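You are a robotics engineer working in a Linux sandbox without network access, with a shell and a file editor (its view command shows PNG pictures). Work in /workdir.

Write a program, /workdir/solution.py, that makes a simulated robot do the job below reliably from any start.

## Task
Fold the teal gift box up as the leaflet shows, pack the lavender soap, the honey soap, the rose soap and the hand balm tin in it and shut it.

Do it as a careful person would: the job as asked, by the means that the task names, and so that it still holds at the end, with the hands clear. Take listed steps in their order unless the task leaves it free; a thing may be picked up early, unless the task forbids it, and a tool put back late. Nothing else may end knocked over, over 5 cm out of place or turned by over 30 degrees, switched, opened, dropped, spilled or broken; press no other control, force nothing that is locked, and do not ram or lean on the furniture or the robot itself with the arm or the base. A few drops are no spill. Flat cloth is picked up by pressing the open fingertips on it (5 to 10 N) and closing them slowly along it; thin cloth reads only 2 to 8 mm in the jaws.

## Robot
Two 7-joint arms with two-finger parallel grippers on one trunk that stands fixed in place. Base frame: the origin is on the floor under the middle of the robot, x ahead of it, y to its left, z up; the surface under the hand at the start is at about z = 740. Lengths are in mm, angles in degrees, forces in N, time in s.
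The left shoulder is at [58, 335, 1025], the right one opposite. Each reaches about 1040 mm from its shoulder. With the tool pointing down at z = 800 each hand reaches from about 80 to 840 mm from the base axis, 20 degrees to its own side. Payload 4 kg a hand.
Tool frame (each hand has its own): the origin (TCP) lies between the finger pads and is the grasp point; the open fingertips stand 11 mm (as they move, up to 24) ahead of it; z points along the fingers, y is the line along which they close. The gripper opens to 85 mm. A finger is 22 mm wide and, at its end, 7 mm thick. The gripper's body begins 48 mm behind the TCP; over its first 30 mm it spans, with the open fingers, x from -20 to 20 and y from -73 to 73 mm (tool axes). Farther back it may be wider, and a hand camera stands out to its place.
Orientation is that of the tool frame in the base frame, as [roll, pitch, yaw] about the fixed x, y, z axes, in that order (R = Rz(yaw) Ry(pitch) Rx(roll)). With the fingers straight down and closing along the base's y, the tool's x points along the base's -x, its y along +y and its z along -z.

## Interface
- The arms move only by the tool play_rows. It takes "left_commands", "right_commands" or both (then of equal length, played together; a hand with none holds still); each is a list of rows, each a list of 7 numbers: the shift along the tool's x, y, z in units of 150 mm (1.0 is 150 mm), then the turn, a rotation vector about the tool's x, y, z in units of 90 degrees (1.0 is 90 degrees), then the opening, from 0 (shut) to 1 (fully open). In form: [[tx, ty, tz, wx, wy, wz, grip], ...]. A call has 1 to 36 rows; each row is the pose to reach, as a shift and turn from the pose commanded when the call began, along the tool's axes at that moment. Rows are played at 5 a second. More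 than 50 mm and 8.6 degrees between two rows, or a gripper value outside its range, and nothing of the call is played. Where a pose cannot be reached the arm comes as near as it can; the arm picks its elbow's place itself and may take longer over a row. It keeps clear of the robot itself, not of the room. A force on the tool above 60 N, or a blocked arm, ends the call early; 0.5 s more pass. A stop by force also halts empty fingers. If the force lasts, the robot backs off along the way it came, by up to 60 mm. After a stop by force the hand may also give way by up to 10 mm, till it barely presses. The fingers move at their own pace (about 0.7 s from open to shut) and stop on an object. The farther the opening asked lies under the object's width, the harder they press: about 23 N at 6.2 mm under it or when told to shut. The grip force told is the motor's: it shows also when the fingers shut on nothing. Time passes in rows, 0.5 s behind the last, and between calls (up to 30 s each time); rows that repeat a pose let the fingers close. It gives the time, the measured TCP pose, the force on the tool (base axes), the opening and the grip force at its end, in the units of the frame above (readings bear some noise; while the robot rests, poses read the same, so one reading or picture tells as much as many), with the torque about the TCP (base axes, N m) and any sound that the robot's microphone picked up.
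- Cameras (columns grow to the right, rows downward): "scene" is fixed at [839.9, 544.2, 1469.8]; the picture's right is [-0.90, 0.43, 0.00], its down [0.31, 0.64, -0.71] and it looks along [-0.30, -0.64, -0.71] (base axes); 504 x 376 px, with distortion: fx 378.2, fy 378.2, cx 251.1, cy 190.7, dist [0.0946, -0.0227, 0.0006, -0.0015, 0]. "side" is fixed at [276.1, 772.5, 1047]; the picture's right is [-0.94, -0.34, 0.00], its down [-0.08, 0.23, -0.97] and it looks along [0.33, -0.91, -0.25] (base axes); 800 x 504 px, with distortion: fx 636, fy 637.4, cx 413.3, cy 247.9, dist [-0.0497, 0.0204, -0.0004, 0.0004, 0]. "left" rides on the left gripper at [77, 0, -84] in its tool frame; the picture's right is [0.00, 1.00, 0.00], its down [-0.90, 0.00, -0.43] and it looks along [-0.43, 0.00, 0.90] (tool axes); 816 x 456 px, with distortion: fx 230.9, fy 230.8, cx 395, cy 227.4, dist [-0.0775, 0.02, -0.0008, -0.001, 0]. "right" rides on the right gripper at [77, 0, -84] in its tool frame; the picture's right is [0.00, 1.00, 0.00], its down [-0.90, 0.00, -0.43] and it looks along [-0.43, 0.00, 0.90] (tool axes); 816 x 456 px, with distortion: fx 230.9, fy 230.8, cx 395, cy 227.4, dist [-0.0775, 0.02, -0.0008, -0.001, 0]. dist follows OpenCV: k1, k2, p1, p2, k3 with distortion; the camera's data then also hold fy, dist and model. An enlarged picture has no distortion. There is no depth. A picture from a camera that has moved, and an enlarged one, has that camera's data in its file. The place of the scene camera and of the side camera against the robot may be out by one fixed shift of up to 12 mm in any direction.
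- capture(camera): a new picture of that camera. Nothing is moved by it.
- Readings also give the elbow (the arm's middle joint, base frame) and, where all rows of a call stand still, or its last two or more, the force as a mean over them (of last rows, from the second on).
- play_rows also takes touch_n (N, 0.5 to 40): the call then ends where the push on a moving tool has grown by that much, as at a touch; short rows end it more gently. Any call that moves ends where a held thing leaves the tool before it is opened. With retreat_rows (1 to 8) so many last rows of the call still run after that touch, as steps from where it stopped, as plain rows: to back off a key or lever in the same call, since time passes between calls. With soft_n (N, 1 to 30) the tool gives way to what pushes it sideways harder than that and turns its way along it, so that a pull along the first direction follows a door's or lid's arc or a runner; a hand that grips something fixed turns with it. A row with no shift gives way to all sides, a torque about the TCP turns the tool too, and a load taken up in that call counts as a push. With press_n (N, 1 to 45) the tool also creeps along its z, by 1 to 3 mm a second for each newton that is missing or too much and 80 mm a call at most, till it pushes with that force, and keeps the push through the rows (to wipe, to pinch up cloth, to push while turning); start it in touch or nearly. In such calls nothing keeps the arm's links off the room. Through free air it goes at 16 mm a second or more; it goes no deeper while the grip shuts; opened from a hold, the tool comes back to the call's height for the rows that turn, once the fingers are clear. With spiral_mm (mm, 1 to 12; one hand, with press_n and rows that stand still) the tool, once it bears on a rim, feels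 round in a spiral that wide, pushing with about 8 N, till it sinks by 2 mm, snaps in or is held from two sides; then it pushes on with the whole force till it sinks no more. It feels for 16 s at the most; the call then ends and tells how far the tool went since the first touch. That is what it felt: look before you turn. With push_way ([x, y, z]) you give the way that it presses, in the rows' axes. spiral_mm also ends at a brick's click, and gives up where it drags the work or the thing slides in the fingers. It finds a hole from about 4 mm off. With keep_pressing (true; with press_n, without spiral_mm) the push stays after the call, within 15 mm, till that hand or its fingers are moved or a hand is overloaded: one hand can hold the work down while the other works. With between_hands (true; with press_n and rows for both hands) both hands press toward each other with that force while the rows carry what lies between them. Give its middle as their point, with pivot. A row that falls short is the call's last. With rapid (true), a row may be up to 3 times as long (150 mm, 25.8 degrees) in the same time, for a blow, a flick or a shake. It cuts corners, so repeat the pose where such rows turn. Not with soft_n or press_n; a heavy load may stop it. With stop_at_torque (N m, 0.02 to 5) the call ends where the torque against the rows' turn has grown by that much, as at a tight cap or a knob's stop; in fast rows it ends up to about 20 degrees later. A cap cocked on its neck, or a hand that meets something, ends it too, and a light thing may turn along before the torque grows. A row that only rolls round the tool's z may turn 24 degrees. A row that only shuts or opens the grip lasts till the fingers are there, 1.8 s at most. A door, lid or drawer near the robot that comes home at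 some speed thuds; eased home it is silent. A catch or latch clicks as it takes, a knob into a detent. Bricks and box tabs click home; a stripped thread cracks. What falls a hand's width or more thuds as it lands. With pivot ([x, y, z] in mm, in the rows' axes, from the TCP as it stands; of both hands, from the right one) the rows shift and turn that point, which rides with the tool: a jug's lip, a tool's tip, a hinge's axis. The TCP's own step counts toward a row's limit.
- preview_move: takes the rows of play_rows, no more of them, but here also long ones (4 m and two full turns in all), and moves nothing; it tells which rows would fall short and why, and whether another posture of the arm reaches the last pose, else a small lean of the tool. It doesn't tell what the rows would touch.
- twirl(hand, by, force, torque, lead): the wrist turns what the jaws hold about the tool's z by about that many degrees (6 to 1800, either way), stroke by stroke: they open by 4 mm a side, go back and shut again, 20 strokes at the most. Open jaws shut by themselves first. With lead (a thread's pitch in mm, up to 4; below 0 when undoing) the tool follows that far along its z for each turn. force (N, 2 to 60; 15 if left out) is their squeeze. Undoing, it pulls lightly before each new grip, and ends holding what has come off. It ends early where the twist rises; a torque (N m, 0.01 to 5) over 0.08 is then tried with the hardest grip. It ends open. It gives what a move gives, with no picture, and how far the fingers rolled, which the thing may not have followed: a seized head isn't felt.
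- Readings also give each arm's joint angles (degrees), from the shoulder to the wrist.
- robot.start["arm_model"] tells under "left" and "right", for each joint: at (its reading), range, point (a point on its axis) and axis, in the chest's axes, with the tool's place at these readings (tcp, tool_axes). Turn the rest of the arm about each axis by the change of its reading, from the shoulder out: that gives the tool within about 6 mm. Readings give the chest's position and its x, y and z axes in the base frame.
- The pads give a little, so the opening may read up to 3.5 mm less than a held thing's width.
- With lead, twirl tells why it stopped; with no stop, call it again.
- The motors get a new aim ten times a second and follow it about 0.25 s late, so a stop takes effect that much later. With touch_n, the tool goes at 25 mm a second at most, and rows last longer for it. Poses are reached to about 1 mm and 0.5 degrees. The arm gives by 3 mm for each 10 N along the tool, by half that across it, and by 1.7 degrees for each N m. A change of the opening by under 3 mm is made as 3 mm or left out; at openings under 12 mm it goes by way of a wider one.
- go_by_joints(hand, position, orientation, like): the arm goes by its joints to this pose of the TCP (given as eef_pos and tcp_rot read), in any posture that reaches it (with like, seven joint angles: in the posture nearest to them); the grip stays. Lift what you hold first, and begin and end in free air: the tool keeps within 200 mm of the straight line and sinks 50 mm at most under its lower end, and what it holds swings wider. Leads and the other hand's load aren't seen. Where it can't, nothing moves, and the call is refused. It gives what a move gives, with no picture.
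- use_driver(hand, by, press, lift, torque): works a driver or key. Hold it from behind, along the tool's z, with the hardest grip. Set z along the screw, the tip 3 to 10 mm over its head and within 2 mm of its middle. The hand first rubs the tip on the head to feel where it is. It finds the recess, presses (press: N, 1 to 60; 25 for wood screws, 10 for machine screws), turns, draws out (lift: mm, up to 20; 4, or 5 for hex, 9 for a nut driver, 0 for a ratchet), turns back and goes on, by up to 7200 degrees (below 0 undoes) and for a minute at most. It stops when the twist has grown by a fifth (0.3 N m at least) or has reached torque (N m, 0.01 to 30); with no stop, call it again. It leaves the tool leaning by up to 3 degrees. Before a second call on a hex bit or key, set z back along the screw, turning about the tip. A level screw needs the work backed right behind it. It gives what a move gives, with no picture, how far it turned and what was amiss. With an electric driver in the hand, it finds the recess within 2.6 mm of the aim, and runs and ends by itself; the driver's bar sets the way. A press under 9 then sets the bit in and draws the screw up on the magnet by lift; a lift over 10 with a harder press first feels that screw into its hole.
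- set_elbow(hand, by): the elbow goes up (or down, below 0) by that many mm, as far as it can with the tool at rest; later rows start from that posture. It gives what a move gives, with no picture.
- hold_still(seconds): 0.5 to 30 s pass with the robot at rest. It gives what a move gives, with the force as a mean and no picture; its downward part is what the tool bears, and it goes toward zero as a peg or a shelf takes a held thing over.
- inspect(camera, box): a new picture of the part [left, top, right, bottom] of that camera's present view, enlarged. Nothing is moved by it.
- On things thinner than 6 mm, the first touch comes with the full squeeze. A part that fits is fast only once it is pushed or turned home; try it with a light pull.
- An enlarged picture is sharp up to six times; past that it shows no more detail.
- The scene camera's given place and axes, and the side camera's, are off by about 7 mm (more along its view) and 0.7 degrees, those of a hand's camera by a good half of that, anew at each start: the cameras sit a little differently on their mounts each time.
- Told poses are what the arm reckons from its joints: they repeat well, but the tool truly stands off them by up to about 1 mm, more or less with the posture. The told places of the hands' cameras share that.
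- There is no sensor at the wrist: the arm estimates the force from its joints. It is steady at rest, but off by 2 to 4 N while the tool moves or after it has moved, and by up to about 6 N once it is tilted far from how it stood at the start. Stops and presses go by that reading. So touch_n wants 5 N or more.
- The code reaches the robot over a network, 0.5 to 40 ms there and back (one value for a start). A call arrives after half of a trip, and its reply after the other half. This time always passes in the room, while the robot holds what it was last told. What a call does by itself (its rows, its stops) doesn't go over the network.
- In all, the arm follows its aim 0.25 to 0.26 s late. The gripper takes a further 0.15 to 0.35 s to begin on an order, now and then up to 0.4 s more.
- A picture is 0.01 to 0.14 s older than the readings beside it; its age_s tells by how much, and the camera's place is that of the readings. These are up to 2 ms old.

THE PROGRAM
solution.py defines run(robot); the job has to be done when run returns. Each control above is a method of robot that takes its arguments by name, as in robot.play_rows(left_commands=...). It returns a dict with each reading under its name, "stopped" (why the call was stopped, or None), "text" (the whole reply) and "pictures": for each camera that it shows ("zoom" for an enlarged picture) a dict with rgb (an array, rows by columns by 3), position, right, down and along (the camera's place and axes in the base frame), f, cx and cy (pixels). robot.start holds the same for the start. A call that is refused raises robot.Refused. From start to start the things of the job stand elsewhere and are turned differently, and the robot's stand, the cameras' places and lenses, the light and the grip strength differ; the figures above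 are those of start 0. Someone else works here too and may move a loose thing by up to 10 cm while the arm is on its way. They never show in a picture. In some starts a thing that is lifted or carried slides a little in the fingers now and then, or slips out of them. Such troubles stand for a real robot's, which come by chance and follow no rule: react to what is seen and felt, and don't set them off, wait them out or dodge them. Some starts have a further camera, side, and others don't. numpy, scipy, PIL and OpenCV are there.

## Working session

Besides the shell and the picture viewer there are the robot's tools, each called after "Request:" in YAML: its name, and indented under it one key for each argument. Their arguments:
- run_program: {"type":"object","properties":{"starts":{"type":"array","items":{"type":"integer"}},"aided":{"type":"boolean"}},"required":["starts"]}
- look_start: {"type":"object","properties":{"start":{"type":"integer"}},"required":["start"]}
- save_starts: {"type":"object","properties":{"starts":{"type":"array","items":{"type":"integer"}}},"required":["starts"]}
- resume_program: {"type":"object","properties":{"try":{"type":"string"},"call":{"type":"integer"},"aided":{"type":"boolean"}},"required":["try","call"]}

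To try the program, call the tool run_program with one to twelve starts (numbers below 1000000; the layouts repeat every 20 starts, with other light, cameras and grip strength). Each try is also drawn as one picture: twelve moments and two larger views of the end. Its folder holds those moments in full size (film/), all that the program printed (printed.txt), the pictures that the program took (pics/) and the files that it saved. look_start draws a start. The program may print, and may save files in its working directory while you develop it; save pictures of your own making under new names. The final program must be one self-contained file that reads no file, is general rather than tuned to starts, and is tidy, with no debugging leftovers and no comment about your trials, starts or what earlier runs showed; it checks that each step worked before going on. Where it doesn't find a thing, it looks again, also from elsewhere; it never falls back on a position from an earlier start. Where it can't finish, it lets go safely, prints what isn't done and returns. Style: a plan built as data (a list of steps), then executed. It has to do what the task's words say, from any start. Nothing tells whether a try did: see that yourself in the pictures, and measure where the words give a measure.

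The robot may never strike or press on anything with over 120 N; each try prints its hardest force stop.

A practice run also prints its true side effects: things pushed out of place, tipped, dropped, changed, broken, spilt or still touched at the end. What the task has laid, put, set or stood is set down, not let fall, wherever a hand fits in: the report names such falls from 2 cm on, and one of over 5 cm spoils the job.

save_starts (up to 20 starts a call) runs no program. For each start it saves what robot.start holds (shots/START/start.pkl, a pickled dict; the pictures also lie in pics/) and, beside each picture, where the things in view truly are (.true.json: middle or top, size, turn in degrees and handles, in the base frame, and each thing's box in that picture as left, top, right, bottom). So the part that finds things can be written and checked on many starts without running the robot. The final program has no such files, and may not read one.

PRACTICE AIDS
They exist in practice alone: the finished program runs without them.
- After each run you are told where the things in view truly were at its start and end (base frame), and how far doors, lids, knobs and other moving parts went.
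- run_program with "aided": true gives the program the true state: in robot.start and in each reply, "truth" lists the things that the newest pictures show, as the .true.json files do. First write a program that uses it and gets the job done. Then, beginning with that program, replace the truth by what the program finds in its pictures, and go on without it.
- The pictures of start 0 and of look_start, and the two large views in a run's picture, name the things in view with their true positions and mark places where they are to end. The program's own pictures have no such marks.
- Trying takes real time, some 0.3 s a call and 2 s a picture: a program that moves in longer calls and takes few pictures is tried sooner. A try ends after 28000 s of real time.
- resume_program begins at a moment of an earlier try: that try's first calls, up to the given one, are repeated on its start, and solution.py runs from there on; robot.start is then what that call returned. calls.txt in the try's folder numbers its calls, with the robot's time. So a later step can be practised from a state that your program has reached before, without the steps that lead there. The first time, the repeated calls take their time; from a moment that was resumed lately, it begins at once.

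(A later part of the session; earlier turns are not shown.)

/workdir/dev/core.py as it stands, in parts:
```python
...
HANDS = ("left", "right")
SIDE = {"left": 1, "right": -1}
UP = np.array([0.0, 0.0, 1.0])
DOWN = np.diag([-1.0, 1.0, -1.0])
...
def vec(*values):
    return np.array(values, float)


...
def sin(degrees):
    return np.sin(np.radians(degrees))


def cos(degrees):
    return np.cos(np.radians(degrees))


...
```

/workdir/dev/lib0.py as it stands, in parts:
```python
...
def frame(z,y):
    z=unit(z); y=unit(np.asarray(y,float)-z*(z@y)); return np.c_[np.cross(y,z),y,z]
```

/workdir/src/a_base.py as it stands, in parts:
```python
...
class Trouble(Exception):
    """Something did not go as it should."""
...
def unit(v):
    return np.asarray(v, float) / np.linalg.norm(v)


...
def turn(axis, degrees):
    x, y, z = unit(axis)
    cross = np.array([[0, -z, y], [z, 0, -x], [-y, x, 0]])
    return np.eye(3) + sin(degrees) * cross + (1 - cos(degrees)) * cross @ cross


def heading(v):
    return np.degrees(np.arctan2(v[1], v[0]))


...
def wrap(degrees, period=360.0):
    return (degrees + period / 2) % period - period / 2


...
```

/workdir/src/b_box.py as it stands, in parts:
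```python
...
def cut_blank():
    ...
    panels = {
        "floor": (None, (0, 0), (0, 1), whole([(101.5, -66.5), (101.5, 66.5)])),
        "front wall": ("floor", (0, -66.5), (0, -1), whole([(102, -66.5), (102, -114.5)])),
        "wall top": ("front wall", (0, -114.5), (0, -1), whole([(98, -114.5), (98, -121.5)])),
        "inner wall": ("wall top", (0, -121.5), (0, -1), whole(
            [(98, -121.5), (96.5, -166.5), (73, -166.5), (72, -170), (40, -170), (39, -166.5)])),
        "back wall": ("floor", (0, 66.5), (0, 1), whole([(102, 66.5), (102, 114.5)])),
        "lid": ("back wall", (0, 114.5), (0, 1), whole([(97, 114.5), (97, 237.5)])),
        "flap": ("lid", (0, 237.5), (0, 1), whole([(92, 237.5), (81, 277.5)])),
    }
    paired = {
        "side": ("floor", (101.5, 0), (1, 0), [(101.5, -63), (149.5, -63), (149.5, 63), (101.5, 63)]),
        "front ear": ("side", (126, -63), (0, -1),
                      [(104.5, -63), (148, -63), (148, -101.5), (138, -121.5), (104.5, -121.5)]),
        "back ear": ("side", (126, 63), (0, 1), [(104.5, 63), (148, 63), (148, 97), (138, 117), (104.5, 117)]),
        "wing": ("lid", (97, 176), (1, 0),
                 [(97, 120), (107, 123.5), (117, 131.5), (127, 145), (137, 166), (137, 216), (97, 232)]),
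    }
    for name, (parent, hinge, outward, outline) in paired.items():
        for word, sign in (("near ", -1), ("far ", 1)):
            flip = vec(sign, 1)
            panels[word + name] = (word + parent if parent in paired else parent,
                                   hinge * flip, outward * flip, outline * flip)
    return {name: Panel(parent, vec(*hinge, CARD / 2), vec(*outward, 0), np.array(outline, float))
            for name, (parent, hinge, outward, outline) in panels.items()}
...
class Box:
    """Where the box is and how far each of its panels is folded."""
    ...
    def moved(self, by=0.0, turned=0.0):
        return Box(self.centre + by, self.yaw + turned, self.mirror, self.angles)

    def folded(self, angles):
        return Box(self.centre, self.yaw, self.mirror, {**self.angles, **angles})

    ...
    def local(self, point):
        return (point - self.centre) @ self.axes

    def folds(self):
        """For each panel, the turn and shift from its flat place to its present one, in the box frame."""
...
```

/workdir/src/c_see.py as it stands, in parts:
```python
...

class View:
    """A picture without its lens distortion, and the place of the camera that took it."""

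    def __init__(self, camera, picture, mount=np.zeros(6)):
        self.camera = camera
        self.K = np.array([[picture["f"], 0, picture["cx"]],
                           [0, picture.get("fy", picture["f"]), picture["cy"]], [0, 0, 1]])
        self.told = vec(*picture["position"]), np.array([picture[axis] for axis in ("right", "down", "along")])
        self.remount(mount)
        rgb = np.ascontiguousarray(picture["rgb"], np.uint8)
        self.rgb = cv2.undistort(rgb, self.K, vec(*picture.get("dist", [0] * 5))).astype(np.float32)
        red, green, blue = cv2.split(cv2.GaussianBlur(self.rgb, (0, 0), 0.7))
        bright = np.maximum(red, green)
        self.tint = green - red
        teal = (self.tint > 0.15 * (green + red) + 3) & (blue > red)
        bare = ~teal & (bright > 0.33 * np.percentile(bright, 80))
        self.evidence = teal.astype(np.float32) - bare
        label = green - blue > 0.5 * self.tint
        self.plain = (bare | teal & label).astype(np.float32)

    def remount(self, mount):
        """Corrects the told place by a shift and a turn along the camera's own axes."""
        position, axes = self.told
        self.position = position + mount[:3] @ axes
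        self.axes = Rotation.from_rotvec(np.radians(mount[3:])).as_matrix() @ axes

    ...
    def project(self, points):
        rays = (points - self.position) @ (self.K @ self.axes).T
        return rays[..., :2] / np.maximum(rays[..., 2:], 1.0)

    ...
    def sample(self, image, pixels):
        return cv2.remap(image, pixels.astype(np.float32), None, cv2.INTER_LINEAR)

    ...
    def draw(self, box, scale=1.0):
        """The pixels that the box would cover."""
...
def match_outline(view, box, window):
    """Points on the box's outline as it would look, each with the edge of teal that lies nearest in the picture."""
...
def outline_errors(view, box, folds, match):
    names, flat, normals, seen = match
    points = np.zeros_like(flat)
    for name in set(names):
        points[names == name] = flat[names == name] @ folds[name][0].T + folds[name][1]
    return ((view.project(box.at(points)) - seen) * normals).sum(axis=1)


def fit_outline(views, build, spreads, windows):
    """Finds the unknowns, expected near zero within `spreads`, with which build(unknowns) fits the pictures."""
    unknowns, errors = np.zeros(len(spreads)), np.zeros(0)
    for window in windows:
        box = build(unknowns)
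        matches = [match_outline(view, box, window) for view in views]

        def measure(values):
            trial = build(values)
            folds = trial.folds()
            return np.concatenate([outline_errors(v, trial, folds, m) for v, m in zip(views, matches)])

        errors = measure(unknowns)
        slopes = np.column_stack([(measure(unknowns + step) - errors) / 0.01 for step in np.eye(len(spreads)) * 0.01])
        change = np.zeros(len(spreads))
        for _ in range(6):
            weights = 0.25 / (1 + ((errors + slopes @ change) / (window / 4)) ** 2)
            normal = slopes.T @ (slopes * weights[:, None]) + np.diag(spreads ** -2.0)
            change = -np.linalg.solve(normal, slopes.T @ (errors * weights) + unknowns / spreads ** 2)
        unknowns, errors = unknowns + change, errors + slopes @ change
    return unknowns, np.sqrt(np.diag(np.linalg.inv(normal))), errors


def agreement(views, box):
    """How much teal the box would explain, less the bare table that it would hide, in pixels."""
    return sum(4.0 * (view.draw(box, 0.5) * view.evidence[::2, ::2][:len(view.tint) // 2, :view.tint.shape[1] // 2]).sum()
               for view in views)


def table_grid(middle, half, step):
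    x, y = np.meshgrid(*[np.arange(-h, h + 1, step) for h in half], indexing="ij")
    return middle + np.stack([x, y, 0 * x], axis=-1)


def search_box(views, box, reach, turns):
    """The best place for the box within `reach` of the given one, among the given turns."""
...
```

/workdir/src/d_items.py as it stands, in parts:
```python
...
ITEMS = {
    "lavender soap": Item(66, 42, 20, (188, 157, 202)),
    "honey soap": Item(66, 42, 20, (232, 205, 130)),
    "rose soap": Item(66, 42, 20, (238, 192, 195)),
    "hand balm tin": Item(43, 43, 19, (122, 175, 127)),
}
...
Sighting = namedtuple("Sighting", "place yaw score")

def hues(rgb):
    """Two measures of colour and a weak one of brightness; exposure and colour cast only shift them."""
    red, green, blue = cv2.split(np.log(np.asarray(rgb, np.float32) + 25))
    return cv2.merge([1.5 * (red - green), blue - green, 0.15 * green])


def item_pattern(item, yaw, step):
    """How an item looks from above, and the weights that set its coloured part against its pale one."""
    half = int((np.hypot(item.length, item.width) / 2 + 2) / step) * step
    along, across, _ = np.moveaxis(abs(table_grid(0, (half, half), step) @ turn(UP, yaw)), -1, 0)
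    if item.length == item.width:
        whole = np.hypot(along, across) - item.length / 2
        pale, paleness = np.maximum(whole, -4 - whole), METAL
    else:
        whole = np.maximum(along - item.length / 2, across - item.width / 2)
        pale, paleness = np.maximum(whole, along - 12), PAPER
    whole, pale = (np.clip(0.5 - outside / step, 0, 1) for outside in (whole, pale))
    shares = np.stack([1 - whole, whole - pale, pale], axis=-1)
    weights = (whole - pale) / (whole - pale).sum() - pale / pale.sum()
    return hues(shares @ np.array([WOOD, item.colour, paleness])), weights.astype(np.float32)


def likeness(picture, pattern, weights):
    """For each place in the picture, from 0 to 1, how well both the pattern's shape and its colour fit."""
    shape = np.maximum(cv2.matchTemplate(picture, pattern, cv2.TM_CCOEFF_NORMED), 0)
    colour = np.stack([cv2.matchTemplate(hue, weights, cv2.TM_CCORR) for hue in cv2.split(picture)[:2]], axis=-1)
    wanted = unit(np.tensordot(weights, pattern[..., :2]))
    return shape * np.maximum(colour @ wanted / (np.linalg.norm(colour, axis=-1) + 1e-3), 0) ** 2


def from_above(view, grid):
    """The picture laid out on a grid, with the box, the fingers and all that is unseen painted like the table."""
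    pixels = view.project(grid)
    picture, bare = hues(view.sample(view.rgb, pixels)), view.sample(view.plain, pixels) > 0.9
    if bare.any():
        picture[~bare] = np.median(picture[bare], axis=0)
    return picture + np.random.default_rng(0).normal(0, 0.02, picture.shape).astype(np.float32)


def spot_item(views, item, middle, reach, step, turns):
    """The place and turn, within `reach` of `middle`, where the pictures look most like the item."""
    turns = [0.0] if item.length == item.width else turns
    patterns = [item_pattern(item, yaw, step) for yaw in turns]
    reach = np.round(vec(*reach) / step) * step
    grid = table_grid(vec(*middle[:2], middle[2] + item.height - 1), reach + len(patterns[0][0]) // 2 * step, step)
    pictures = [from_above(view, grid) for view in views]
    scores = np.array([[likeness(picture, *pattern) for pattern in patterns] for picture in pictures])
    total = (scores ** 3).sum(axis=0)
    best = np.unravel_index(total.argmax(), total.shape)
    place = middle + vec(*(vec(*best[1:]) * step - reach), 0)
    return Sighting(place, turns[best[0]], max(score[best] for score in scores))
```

```bash
cd /workdir; python - <<'E'
s=open('src/d_items.py').read()
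a=s.index('def from_above')
s=s[:a]+'''def from_above(view, grid):
    """The picture laid out on a grid, with the box, the fingers and all that is unseen painted like the table."""
    pixels = view.project(grid)
    picture = hues(view.sample(view.rgb, pixels))
    picture[view.sample(view.plain, pixels) < 0.9] = view.table_hues
    grain = np.random.default_rng(0).normal(0, 0.02, picture.shape)
    return picture + grain.astype(np.float32)


def spot_item(views, item, middle, reach, step, turns, taken):
    """The place and turn, within `reach` of `middle` and off the places taken, that look most like the item."""
    turns = [0.0] if item.length == item.width else turns
    patterns = [item_pattern(item, yaw, step) for yaw in turns]
    reach = np.round(vec(*reach) / step) * step
    places = table_grid(middle, reach, step)
    grid = table_grid(middle + UP * (item.height - 1), reach + len(patterns[0][0]) // 2 * step, step)
    pictures = [from_above(view, grid) for view in views]
    scores = np.array([[likeness(picture, *pattern) for pattern in patterns] for picture in pictures])
    for place in taken:
        scores *= np.linalg.norm((places - place)[..., :2], axis=-1) > 36
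    best = np.unravel_index((scores ** 3).sum(axis=0).argmax(), scores.shape[1:])
    return Sighting(places[best[1:]], turns[best[0]], max(score[best] for score in scores))


def leaflet_foot(views, box):
    """How far ahead the leaflet stands, told from its lowest teal drawings."""
    grid = table_grid(vec(750, 0, TABLE), (300, 500), 3)
    drawings = []
    for view in views:
        pixels = view.project(grid)
        on_box = view.sample(cv2.dilate(view.draw(box), np.ones((13, 13), np.uint8)), pixels)
        teal = (view.sample(view.evidence, pixels) > 0.9) & (view.sample(view.plain, pixels) < 0.1) & (on_box == 0)
        teal = cv2.morphologyEx(teal.astype(np.uint8), cv2.MORPH_OPEN, np.ones((5, 5), np.uint8))
        drawings += list(grid[teal > 0, 0])
    return min(drawings, default=np.inf) - 40
'''
a=s.index('def hues'); b=s.index('def item_pattern')
hues=s[a:b]; s=s[:a]+s[b:]
open('src/d_items.py','w').write(s)
s=open('src/c_see.py').read()
s=s.replace("class View:",hues+"class View:")
s=s.replace("""        self.plain = (bare | teal & label).astype(np.float32)
""","""        self.plain = (bare | teal & label).astype(np.float32)
        self.table_hues = np.median(hues(self.rgb[::4, ::4])[bare[::4, ::4]], axis=0)
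""")
open('src/c_see.py','w').write(s)
E
cat > src/e_arms.py <<'E'
# ---------------------------------------------------------------- moving the hands

def tool_axes(fingers, camera):
    """The axes of a tool whose fingers point one way, with its camera toward the other."""
    z = unit(fingers)
    x = unit(camera - z * (z @ camera))
    return np.column_stack([x, np.cross(z, x), z])


def finger_reach(opening):
    """How far the fingertips stand ahead of the TCP at this opening."""
    return float(np.interp(opening, [0, 10, 20, 30, 40, 50, 60, 70, 80, 85],
                           [24.2, 24.6, 24.5, 23.8, 22.6, 21.1, 19.0, 16.3, 12.9, 10.9]))


class Pose:
    """A place of the TCP, the tool's axes and an opening."""

    def __init__(self, p, R, opening):
        self.p, self.R, self.opening = np.array(p, float), R, float(opening)

    @classmethod
    def at_tip(cls, tip, R, opening):
        return cls(tip - R[:, 2] * finger_reach(opening), R, opening)

    @property
    def tip(self):
        return self.p + self.R[:, 2] * finger_reach(self.opening)

    def shifted(self, by):
        return Pose(self.p + by, self.R, self.opening)

    def raised(self, height):
        """The same pose with the fingertips at least this high over the table."""
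        return self.shifted(UP * max(0.0, TABLE + height - self.tip[2]))

    def opened(self, opening):
        return Pose(self.p, self.R, opening)

    def within_reach(self, hand):
        """The same pose, leant outward as far as the arm needs it to get there."""
        pose, shoulder = self, vec(58, 335 * SIDE[hand], 1025)
        for lean in range(1, 25):
            if np.linalg.norm(pose.p - 310 * pose.R[:, 2] - shoulder) < 724:
                break
            pose = Pose(self.p, turn(np.cross(self.p - shoulder, UP), lean) @ self.R, self.opening)
        return pose


def lean_and_yaw(hand, R):
    """Splits the tool's axes into a lean from the vertical and a yaw within the wrist's range."""
    axis = np.cross(-UP, R[:, 2])
    size = np.linalg.norm(axis)
    lean = axis / max(size, 1e-9) * np.arctan2(size, -R[2, 2])
    upright = Rotation.from_rotvec(-lean).as_matrix() @ R
    middle = 120.0 * SIDE[hand]
    return lean, middle + wrap(heading(-upright[:, 0]) - middle)


def between(hand, a, b, mm, degrees=8.0):
    """Rows from pose a (left out) to pose b."""
    (lean_a, yaw_a), (lean_b, yaw_b) = lean_and_yaw(hand, a.R), lean_and_yaw(hand, b.R)
    swing = np.hypot(yaw_b - yaw_a, 1.3 * np.degrees(np.linalg.norm(lean_b - lean_a)))
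    count = int(max(1, np.ceil(np.linalg.norm(b.p - a.p) / mm - 1e-6), np.ceil(swing / degrees)))
    rows = []
    for t in np.arange(1, count + 1) / count:
        lean = Rotation.from_rotvec(lean_a + t * (lean_b - lean_a)).as_matrix()
        rows.append(Pose(a.p + t * (b.p - a.p), lean @ turn(UP, yaw_a + t * (yaw_b - yaw_a)) @ DOWN, b.opening))
    return rows


class Arms:
    """Moves the hands to poses that are given in the base frame."""

    def __init__(self, robot):
        self.robot, self.reading = robot, robot.start
        self.aim = {hand: self.measured(hand) for hand in HANDS}
        self.clicks = 0

    def measured(self, hand):
        R = Rotation.from_euler("xyz", self.reading[hand + "_tcp_rot"], degrees=True).as_matrix()
        return Pose(self.reading[hand + "_eef_pos"], R, np.clip(self.width(hand), 0, 85))

    def width(self, hand):
        return self.reading[hand + "_grip_width"]

    def sync(self, hand):
        self.aim[hand] = self.measured(hand).opened(self.aim[hand].opening)

    def play(self, paths, **options):
        """Plays rows for one hand or both; True if they all ran to their end."""
        count = max(map(len, paths.values()))
        paths = {hand: rows + rows[-1:] * (count - len(rows)) for hand, rows in paths.items()}
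        for first in range(0, count, 36):
            part = {hand: rows[first:first + 36] for hand, rows in paths.items()}
            commands = {hand + "_commands": [self._row(hand, pose) for pose in rows] for hand, rows in part.items()}
            self.reading = self.robot.play_rows(**commands, **options)
            self.clicks += "click" in self.reading["text"]
            ended = bool(self.reading["stopped"]) or any("out of reach" in key for key in self.reading)
            for hand, rows in part.items():
                self.aim[hand] = rows[-1]
                if ended or "press_n" in options:
                    self.sync(hand)
            if ended:
                return False
        return True

    def _row(self, hand, pose):
        start = self.aim[hand]
        shift = start.R.T @ (pose.p - start.p) / 150.0
        spin = Rotation.from_matrix(start.R.T @ pose.R).as_rotvec() / (np.pi / 2)
        return [float(value) for value in (*shift, *spin, np.clip(pose.opening / 85.0, 0, 1))]

    def path(self, hand, poses, mm=45.0):
        return [row for a, b in zip([self.aim[hand], *poses], poses) for row in between(hand, a, b, mm)]

    def together(self, poses, mm=45.0):
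        """Moves each of the named hands through its poses; they have to arrive."""
        if not self.play({hand: self.path(hand, own, mm) for hand, own in poses.items()}):
            raise Trouble("a move was cut short: %s" % (self.reading["stopped"] or "out of reach"))

    def move(self, hand, *poses, mm=45.0):
        self.together({hand: poses}, mm)

    def go(self, hand, *poses, mm=45.0):
        """A move through free air; what is missing at its end is made up."""
        self.move(hand, *poses, mm=mm)
        now, goal = self.measured(hand), poses[-1]
        if np.linalg.norm(now.p - goal.p) > 1.0 or abs(now.R - goal.R).max() > 0.012:
            self.sync(hand)
            self.move(hand, goal)

    def go_by_joints(self, hand, pose):
        """Goes to the pose with the elbow out and the wrist at the start of its range."""
        angles = Rotation.from_matrix(pose.R).as_euler("xyz", degrees=True)
        self.reading = self.robot.go_by_joints(hand=hand, position=pose.p.tolist(), orientation=angles.tolist(),
                                               like=[-30, 25, -60, 95, 22, 70, 145])
        self.sync(hand)

    def grip(self, hand, opening):
        self.play({hand: [self.aim[hand].opened(opening)]})
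        return self.width(hand)

    def touch(self, hand, by, newtons=6.0, mm=1.5):
        """Goes on by this shift until the tool meets something; True if it did."""
        self.play({hand: self.path(hand, [self.aim[hand].shifted(by)], mm)}, touch_n=newtons)
        return bool(self.reading["stopped"])

    def press(self, hand, way, newtons, rows, **options):
        way = (self.aim[hand].R.T @ unit(way)).tolist()
        if not self.play({hand: rows}, press_n=newtons, push_way=way, **options):
            raise Trouble("a press was cut short")

    def wait(self, seconds):
        self.reading = self.robot.hold_still(seconds=seconds)
E
cat > src/f_bench.py <<'E'
# ---------------------------------------------------------------- knowing where things are

TO_ROBOT, AWAY, TO_FRONT, TO_BACK = (-1, 0), (1, 0), (0, -1), (0, 1)
STATIONS = {"front": (0, -180, 130), "back": (0, 300, 130)}
SURE, FAINT = 0.55, 0.3


class Bench:
    """What the robot knows of the table, and its means to look at it and to move about over it."""

    def __init__(self, robot):
        self.robot, self.arms = robot, Arms(robot)
        self.mounts = {camera: np.zeros(6) for camera in (*HANDS, "scene")}
        self.box = self.goal = None
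        self.leaflet = np.inf
        self.items = {}

    def hand(self, role):
        return "left" if (role == "back") == (self.goal.mirror > 0) else "right"

    def role(self, hand):
        return "back" if hand == self.hand("back") else "front"

    def pose(self, tip, camera, opening=0, lean=(0, 0)):
        """The pose with the fingertips at a point of the box frame and the wrist leaning toward its X and Y."""
        fingers = self.box.way(*-np.tan(np.radians(lean)), -1)
        return Pose.at_tip(self.box.at(tip), tool_axes(fingers, self.box.way(*camera, 0)), opening)

    def against(self, face, camera, lean=(0, 0), gap=0.0, opening=0, finger=None):
        """The pose in which the shut fingers, or one of the open ones, touch a face given as (point, normal)."""
        point, normal = face
        axes = self.box.axes.T @ self.pose((0, 0, 0), camera, opening, lean).R
        if finger is None:
            middle, profile = 0.0, [(-13.5, -7), (-7, 0), (7, 0), (13.5, -7)]
        else:
            side = np.sign(axes[:2, 1] @ finger)
            middle, profile = side * (opening / 2 + 3.5), [(-3.5, 0), (3.5, 0), (10 * side, -7)]
        corners = np.array([(x, y, z) for x in (-11, 11) for y, z in profile]) @ axes.T
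        return self.pose(point + normal * (gap - (corners @ normal).min()) - middle * axes[:, 1], camera, opening, lean)

    def travel(self, hand, pose, height=100):
        """Goes over the box to a pose; where the way is long, by the hand's own end of the box."""
        start, end = self.arms.aim[hand].raised(height), pose.raised(height)
        rows = between(hand, start, end, 45)
        halfway = rows[len(rows) // 2]
        own_end = STATIONS[self.role(hand)][1]
        missing = np.sign(own_end) * max(0.0, np.sign(own_end) * (own_end - self.box.local(halfway.tip)[1]))
        detour = [halfway.shifted(self.box.way(0, missing, 0))] if len(rows) > 4 else []
        self.arms.go(hand, start, *detour, end, pose)

    def step_aside(self, hand, farther=0):
        x, y, z = STATIONS[self.role(hand)]
        self.travel(hand, self.pose((x, y + np.sign(y) * farther, z), TO_ROBOT), z)

    def views(self, *cameras):
        return [View(camera, self.robot.capture(camera=camera)["pictures"][camera], self.mounts[camera])
                for camera in cameras]

    def overlook(self, x=400.0):
        """Pictures of the whole table."""
        R = tool_axes(vec(sin(15), 0, -cos(15)), vec(-1, 0, 0))
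        poses = {hand: Pose((x, 280 * SIDE[hand], 1060), R, 85) for hand in HANDS}
        twisted = [hand for hand in HANDS if self.arms.reading[hand + "_joint angles"][2] > 20]
        self.arms.together({hand: [self.arms.aim[hand].raised(200)] + [poses[hand]] * (hand not in twisted)
                            for hand in HANDS})
        for hand in twisted:
            self.arms.go_by_joints(hand, poses[hand])
        return self.views(*HANDS, "scene")

    def survey(self):
        """Finds the blank, the leaflet and the items, and how the cameras truly sit on their mounts."""
        wide = self.overlook()
        box = search_box(wide, Box((550, 0, TABLE), 0), 400, np.arange(0, 360, 4))
        if agreement(wide, box) < 0.25 * sum(view.draw(box).sum() for view in wide):
            raise Trouble("the blank is not to be seen")
        x, y, _ = box.at((0, 50, 0))
        near = []
        for yaw in (180, 0):
            self.arms.together({hand: [Pose((max(x - 25, 420), np.clip(y, -80, 80) + 170 * SIDE[hand], TABLE + 150),
                                            turn(UP, yaw) @ DOWN, 85)] for hand in HANDS})
            near += self.views(*HANDS)
        again = search_box(near[-2:], box, 150, np.arange(-40, 41, 4))
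        if np.linalg.norm(again.centre - box.centre) > 22 or abs(again.yaw - box.yaw) > 5:
            raise Trouble("the blank was moved")
        self.box, self.mounts = fit_mounts(wide + near, box)
        self.leaflet = leaflet_foot(wide[:2], self.box)
        self.find_items(wide + near, ITEMS)

    def other_places(self, name):
        return [sighting.place for other, sighting in self.items.items() if other != name]

    def find_items(self, views, names):
        self.items = {name: sighting for name, sighting in self.items.items() if name not in names}
        for name in names:
            sighting = spot_item(views, ITEMS[name], vec(540, 0, TABLE), (320, 600), 4, np.arange(0, 180, 15),
                                 self.other_places(name))
            if sighting.score < SURE:
                raise Trouble("the %s is not to be seen" % name)
            self.items[name] = sighting

    def look(self, *loose, **expected):
        """Measures where the box is and how its panels stand; the loose ones may stand anyhow."""
        views = self.views(*HANDS)
        box = fit_box(views, self.box, loose)
        if box is None:
            views += self.views("scene")
            box = fit_box(views[:2], search_box(views, self.box, 130, np.arange(-45, 46, 3)), loose)
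        if box is None:
            raise Trouble("the box does not look as it should")
        self.box = box

    def check(self, wanted):
        """Looks at the panels, given as {name: (least, usual, most)}, and tells of those that stand wrongly."""
        self.box = self.box.folded({name: usual for name, (_, usual, _) in wanted.items()})
        self.look(*wanted)
        for name, (least, _, most) in wanted.items():
            if not least <= self.box.angles[name] <= most:
                raise Trouble("the %s stands at %.0f degrees" % (name, self.box.angles[name]))
E
python - <<'E'
s=open('/workdir/src/c_see.py').read()
a=s.index('def table_grid')
s=s[:a]+'''def fit_mounts(views, box):
    """The flat blank's place and the errors of the cameras' mounts, from pictures taken at several poses."""
    cameras = sorted({view.camera for view in views})

    def build(unknowns):
        for view in views:
            view.remount(unknowns[3:].reshape(-1, 6)[cameras.index(view.camera)])
        return box.moved(vec(*unknowns[:2], 0), unknowns[2])

    spreads = [np.repeat((4, 0.4) if camera in HANDS else (10, 0.7), 3) for camera in cameras]
    unknowns, _ = fit_outline(views, build, np.concatenate([(20, 20, 5), *spreads]), (16, 10, 5, 3, 2))
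    return build(unknowns), dict(zip(cameras, unknowns[3:].reshape(-1, 6)))


def fit_box(views, box, loose):
    """The box as the pictures show it near the given place, or None if they show it otherwise."""
    for name in loose:
        trials = [box.folded({name: angle}) for angle in np.append(np.arange(0, 126, 6), box.angles[name])]
        box = max(trials, key=lambda trial: agreement(views, trial) - 8 * abs(trial.angles[name] - box.angles[name]))
    free = [name for name, panel in PANELS.items()
            if panel.parent and (name in loose or box.angles[name] or box.angles[panel.parent])]

    def build(unknowns):
        angles = {name: box.angles[name] + change for name, change in zip(free, unknowns[3:])}
        return box.moved(vec(*unknowns[:2], 0), unknowns[2]).folded(angles)

    unknowns, errors = fit_outline(views, build, vec(10, 10, 3, *[8] * len(free)), (14, 8, 4, 2))
    return build(unknowns) if (abs(errors) < 1.5).sum() > 80 else None


'''+s[a:]
s=s.replace("return unknowns, np.sqrt(np.diag(np.linalg.inv(normal))), errors","return unknowns, errors")
open('/workdir/src/c_see.py','w').write(s)
E
cat > dev/lib.py <<'E'
import sys,time,pickle,json,glob
exec(''.join(open(f).read()+'\n\n' for f in sorted(glob.glob('/workdir/src/[a-z]_*.py'))))
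np.set_printoptions(suppress=True,linewidth=200,precision=2)
def truth(s):
    T={}
    for f in glob.glob(f'/workdir/shots/{s}/pics/*.true.json'):
        for t in json.load(open(f))['things']: T[t['name']]=t
    return T
def overlay(view,box,window=4):
    im=view.rgb[...,::-1].astype('u1').copy()
    cs,_=cv2.findContours(view.draw(box),cv2.RETR_LIST,cv2.CHAIN_APPROX_NONE); cv2.drawContours(im,cs,-1,(0,0,255),1)
    for p in match_outline(view,box,window)[3]: cv2.circle(im,(int(round(p[0])),int(round(p[1]))),1,(0,255,255),-1)
    return im
def load_pic(run,n):
    f=glob.glob(f'/workdir/runs/{run}/pics/{n:03d}_*.json'); f=[x for x in f if 'true' not in x][0]
    p=json.load(open(f)); p['rgb']=cv2.imread(f[:-5]+'.png')[...,::-1]; return f.split('_')[-1][:-5],p
E
cat > dev/v4.py <<'E'
exec(open('/workdir/dev/lib.py').read())
from collections import defaultdict
RES=defaultdict(list)
for s in (6,19,1,4):
    out,T,st=pickle.load(open(f'runs/033_start{s}/data.pkl','rb')); t=T['teal gift box']
    V=[View(c,st[c]) for c in('left','right','scene')]+[View(h,p) for tag,h,p in out[:4]]
    t0=time.time()
    b=search_box(V[:3],Box((550,0,740),0),400,np.arange(0,360,4))
    b,M=fit_mounts(V,b)
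    print(s,b.centre[:2]-t['centre'][:2],round(wrap(b.yaw-t['yaw']),2),M['left'],M['right'],round(time.time()-t0,1))
    for v in V[3:]:
        m=match_outline(v,b,2); e=outline_errors(v,b,b.folds(),m); print('    ',v.camera,len(e),np.mean(e).round(2),np.std(e).round(2),end='')
        px=np.linalg.norm(b.at(m[1])-v.position,axis=1)/231
        for n,f,ee in zip(m[0],m[1],e*px):
            o=PANELS[n].outline; d=[np.linalg.norm(a-f[:2])+np.linalg.norm(c-f[:2])-np.linalg.norm(a-c) for a,c in zip(o,np.roll(o,-1,0))]
            k=int(np.argmin(d)); RES[n,tuple(o[k]),tuple(np.roll(o,-1,0)[k])].append(ee)
    print()
    for tag,h,p in out[4:]:
        v=View(h,p,M[h]); t=T[tag]
        r=spot_item([v],ITEMS[tag],vec(*t['centre'][:2],740),(15,15),1,t['yaw']+np.arange(-10,11,2.),[])
        print('     ',tag,r.place[:2]-t['centre'][:2],round(r.score,2),end='')
    print()
for k,v in sorted(RES.items()): print(k[0],np.array(k[1:]).ravel(),len(v),np.mean(v).round(2),np.std(v).round(2))
E
python dev/v4.py
```

```text
6 [ 0.1 -1.1] 0.4 [ 2.12 -1.36 -5.39 -0.01  0.55 -0.24] [-3.38 -3.15  1.39  0.    0.42 -0.14] 1.0
     left 256 -0.05 0.55     right 262 -0.04 0.67     left 247 -0.29 0.88     right 225 -0.12 0.83
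      lavender soap [-1. -1.] 0.92      rose soap [1. 1.] 0.8      honey soap [ 1. -2.] 0.82      hand balm tin [1. 1.] 0.94
19 [-0.75  0.03] -0.26 [-2.47 -4.69 -3.77 -0.17 -0.16  0.02] [ 1.18  3.1  -6.24  0.29 -0.35  0.41] 1.0
     left 211 -0.11 0.5     right 214 -0.15 0.61     left 184 -0.15 0.57     right 187 -0.15 0.56
      lavender soap [-1. -1.] 0.87      rose soap [-1. -1.] 0.71      honey soap [0. 0.] 0.83      hand balm tin [1. 0.] 0.95
1 [ 0.28 -0.6 ] -0.38 [ 1.62  1.37 -9.84  0.31 -0.01  0.24] [-0.27 -0.14  2.27  0.43 -0.38  0.11] 1.0
     left 274 -0.04 0.62     right 284 -0.06 0.51     left 221 -0.09 0.58     right 182 -0.14 0.49
      lavender soap [-1. -2.] 0.89      rose soap [-2.  0.] 0.83      honey soap [ 0. -1.] 0.88      hand balm tin [ 1. -1.] 0.94
4 [ 0.4  -0.45] 0.1 [ 0.71 -0.9  -6.55  0.25 -0.38 -0.5 ] [-0.95 -0.4  -9.3   0.47  0.01  0.16] 1.0
     left 247 -0.3 0.55     right 263 -0.08 0.46     left 221 -0.08 0.54     right 196 -0.22 0.53
      lavender soap [ 1. -1.] 0.51      rose soap [-2.  0.] 0.87      honey soap [ 1. -2.] 0.34      hand balm tin [0. 0.] 0.95
back wall [ 102.   114.5 -102.   114.5] 9 -1.79 0.53
far back ear [138.  117.  104.5 117. ] 76 -2.31 0.59
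far back ear [148.  63. 148.  97.] 34 0.46 0.8
far back ear [148.  97. 138. 117.] 25 -0.41 0.42
far front ear [ 104.5 -121.5  104.5  -63. ] 5 0.77 0.69
far front ear [ 138.  -121.5  104.5 -121.5] 73 -1.45 0.82
far front ear [ 148.  -101.5  138.  -121.5] 41 -0.01 0.49
far front ear [ 148.   -63.   148.  -101.5] 101 0.57 0.36
far side [149.5 -63.  149.5  63. ] 349 0.11 0.27
far wing [107.  123.5 117.  131.5] 25 0.6 0.65
far wing [117.  131.5 127.  145. ] 38 0.73 0.57
far wing [127. 145. 137. 166.] 43 0.34 0.53
far wing [137. 166. 137. 216.] 101 0.24 0.2
far wing [137. 216.  97. 232.] 81 0.17 0.35
flap [-81.  277.5 -92.  237.5] 106 -0.14 0.51
flap [ 81.  277.5 -81.  277.5] 380 -0.46 0.66
flap [ 92.  237.5  81.  277.5] 89 0.17 0.29
front wall [ 102.  -114.5 -102.  -114.5] 7 -1.01 0.55
inner wall [ -96.5 -166.5  -98.  -121.5] 131 -0.14 0.58
inner wall [ -73.  -166.5  -96.5 -166.5] 45 -0.68 0.98
inner wall [ -40. -170.  -72. -170.] 77 -0.17 1.07
inner wall [  39.  -166.5  -39.  -166.5] 205 -0.54 0.94
inner wall [  72. -170.   40. -170.] 79 -0.13 0.99
inner wall [  96.5 -166.5   73.  -166.5] 45 -0.63 0.78
inner wall [  98.  -121.5   96.5 -166.5] 126 0.17 0.61
lid [-97.  237.5 -97.  114.5] 24 -0.62 0.61
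lid [ 97.  114.5  97.  237.5] 18 -0.39 0.45
lid [ 97.  237.5 -97.  237.5] 22 -1.12 0.54
near back ear [-148.   63. -148.   97.] 102 0.64 0.35
near back ear [-148.   97. -138.  117.] 60 -0.65 0.59
near back ear [-138.   117.  -104.5  117. ] 102 -2.3 0.66
near front ear [-148.  -101.5 -138.  -121.5] 46 -0.35 0.65
near front ear [-148.   -63.  -148.  -101.5] 99 0.45 0.36
near front ear [-138.  -121.5 -104.5 -121.5] 100 -1.48 1.17
near front ear [-104.5 -121.5 -104.5  -63. ] 10 0.81 0.57
near side [-149.5  -63.  -149.5   63. ] 398 0.09 0.2
near side [-149.5   63.  -101.5   63. ] 1 -1.03 0.0
near wing [-137.  166. -137.  216.] 149 0.12 0.29
near wing [-137.  216.  -97.  232.] 114 0.04 0.58
near wing [-127.  145. -137.  166.] 60 0.22 0.39
near wing [-117.   131.5 -127.   145. ] 48 0.67 0.48
near wing [-107.   123.5 -117.   131.5] 30 0.52 0.56
```

```bash
cd /workdir; python - <<'E'
s=open('src/b_box.py').read()
s=s.replace("[(104.5, -63), (148, -63), (148, -101.5), (138, -121.5), (104.5, -121.5)]","[(105, -63), (147.5, -63), (147.5, -102.5), (137.5, -123), (105, -123)]")
s=s.replace("[(104.5, 63), (148, 63), (148, 97), (138, 117), (104.5, 117)]","[(105, 63), (147.5, 63), (147.5, 99), (137.5, 119.3), (105, 119.3)]")
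s=s.replace("[(97, 120), (107, 123.5), (117, 131.5), (127, 145), (137, 166), (137, 216), (97, 232)]","[(97, 120), (107, 124), (117, 132.3), (127, 146), (137, 166.5), (137, 216), (97, 232)]")
s=s.replace("(81, 277.5)","(81, 278)").replace("-166.5","-167")
open('src/b_box.py','w').write(s)
E
cat > dev/v5.py <<'E'
exec(open('/workdir/dev/lib.py').read())
for s in (6,19,1,4,16):
    out,T,st=pickle.load(open(f'runs/033_start{s}/data.pkl','rb')); t=T['teal gift box']
    V=[View(c,st[c]) for c in('left','right','scene')]+[View(h,p) for tag,h,p in out]
    b=search_box(V[:3],Box((550,0,740),0),400,np.arange(0,360,4))
    b,M=fit_mounts(V,b); V=[v for v in V if v.camera!='scene']
    Ms=[match_outline(v,b,2) for v in V]
    for free in ((0,0,0),(1,0,0),(1,1,1)):
        def f(u):
            bb=b.moved(vec(u[0],u[1],0),u[2]); e=[]
            for v,m in zip(V,Ms):
                v.remount(u[3:9] if v.camera=='left' else u[9:15])
                fl=m[1]*[1+u[16]/100,1+u[17]/100,1]
                e.append(outline_errors(v,bb,bb.folds(),(m[0],fl,m[2],m[3]))-u[15])
            return np.concatenate(e+[u[3:15]/np.tile(np.repeat((4,.4),3),2),u[15:]*(1-np.array(free))*1000])
        r=least_squares(f,np.r_[0,0,0,M['left'],M['right'],0,0,0],loss='soft_l1',f_scale=.5)
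        print(s,round(r.cost,1),r.x[:3],r.x[3:9],r.x[9:15],r.x[15:])
E
python dev/v5.py
```

```text
6 134.3 [-0.01 -0.02 -0.01] [ 2.24 -1.15 -5.38 -0.05  0.59 -0.22] [-3.69 -3.46  1.42  0.07  0.36 -0.11] [ 0. -0. -0.]
6 120.7 [-0.03  0.04 -0.  ] [ 2.22 -1.1  -5.1  -0.08  0.58 -0.21] [-3.46 -3.38  1.64  0.05  0.37 -0.1 ] [ 0.2 -0.   0. ]
6 118.4 [-0.01  0.1  -0.  ] [ 2.27 -1.01 -4.99 -0.08  0.59 -0.2 ] [-3.52 -3.26  1.73  0.04  0.36 -0.1 ] [ 0.07 -0.16 -0.06]
19 50.8 [-0.    0.   -0.01] [-2.4  -5.69 -4.26 -0.09 -0.16 -0.02] [ 1.34  2.58 -6.35  0.3  -0.33  0.33] [ 0. -0. -0.]
19 49.2 [-0.01 -0.01 -0.01] [-2.42 -5.69 -4.2  -0.09 -0.16 -0.03] [ 1.35  2.58 -6.3   0.29 -0.32  0.33] [0.06 0.   0.  ]
19 49.2 [-0.02 -0.01 -0.01] [-2.42 -5.67 -4.2  -0.1  -0.16 -0.03] [ 1.35  2.59 -6.3   0.29 -0.32  0.33] [0.08 0.02 0.02]
1 51.8 [-0.01  0.   -0.  ] [  1.75   1.81 -10.2    0.24  -0.     0.27] [-0.31  0.45  2.    0.32 -0.37  0.08] [ 0. -0.  0.]
1 51.3 [-0.02  0.01 -0.  ] [  1.74   1.8  -10.17   0.24  -0.01   0.27] [-0.28  0.44  2.03  0.32 -0.36  0.08] [ 0.04 -0.    0.  ]
1 45.8 [-0.04 -0.07 -0.  ] [  1.77   1.96 -10.1    0.21   0.     0.27] [-0.33  0.48  2.06  0.31 -0.37  0.08] [0.13 0.01 0.1 ]
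4 87.2 [-0.02  0.01  0.01] [ 0.84 -0.58 -6.66  0.21 -0.35 -0.56] [-1.27 -0.19 -9.31  0.45 -0.02  0.17] [ 0. -0. -0.]
4 85.9 [-0.03  0.02  0.02] [ 0.82 -0.6  -6.6   0.2  -0.35 -0.56] [-1.22 -0.19 -9.24  0.45 -0.02  0.18] [0.06 0.   0.  ]
4 84.9 [-0.05 -0.02  0.02] [ 0.8  -0.5  -6.59  0.18 -0.35 -0.56] [-1.22 -0.21 -9.24  0.44 -0.02  0.18] [0.15 0.06 0.06]
16 41.9 [ 0.07 -0.    0.01] [-2.25  2.4  -2.78  0.14 -0.31  0.25] [-3.78  0.24  0.4   0.5   0.1   0.08] [-0.  0.  0.]
16 41.6 [ 0.07 -0.03  0.01] [-2.21  2.41 -2.83  0.14 -0.3   0.25] [-3.88  0.27  0.38  0.5   0.09  0.08] [-0.04  0.    0.  ]
16 31.5 [ 0.06 -0.23  0.  ] [-2.26  2.72 -2.82  0.09 -0.3   0.24] [-4.2   0.44  0.38  0.46  0.08  0.07] [0.25 0.26 0.22]
```

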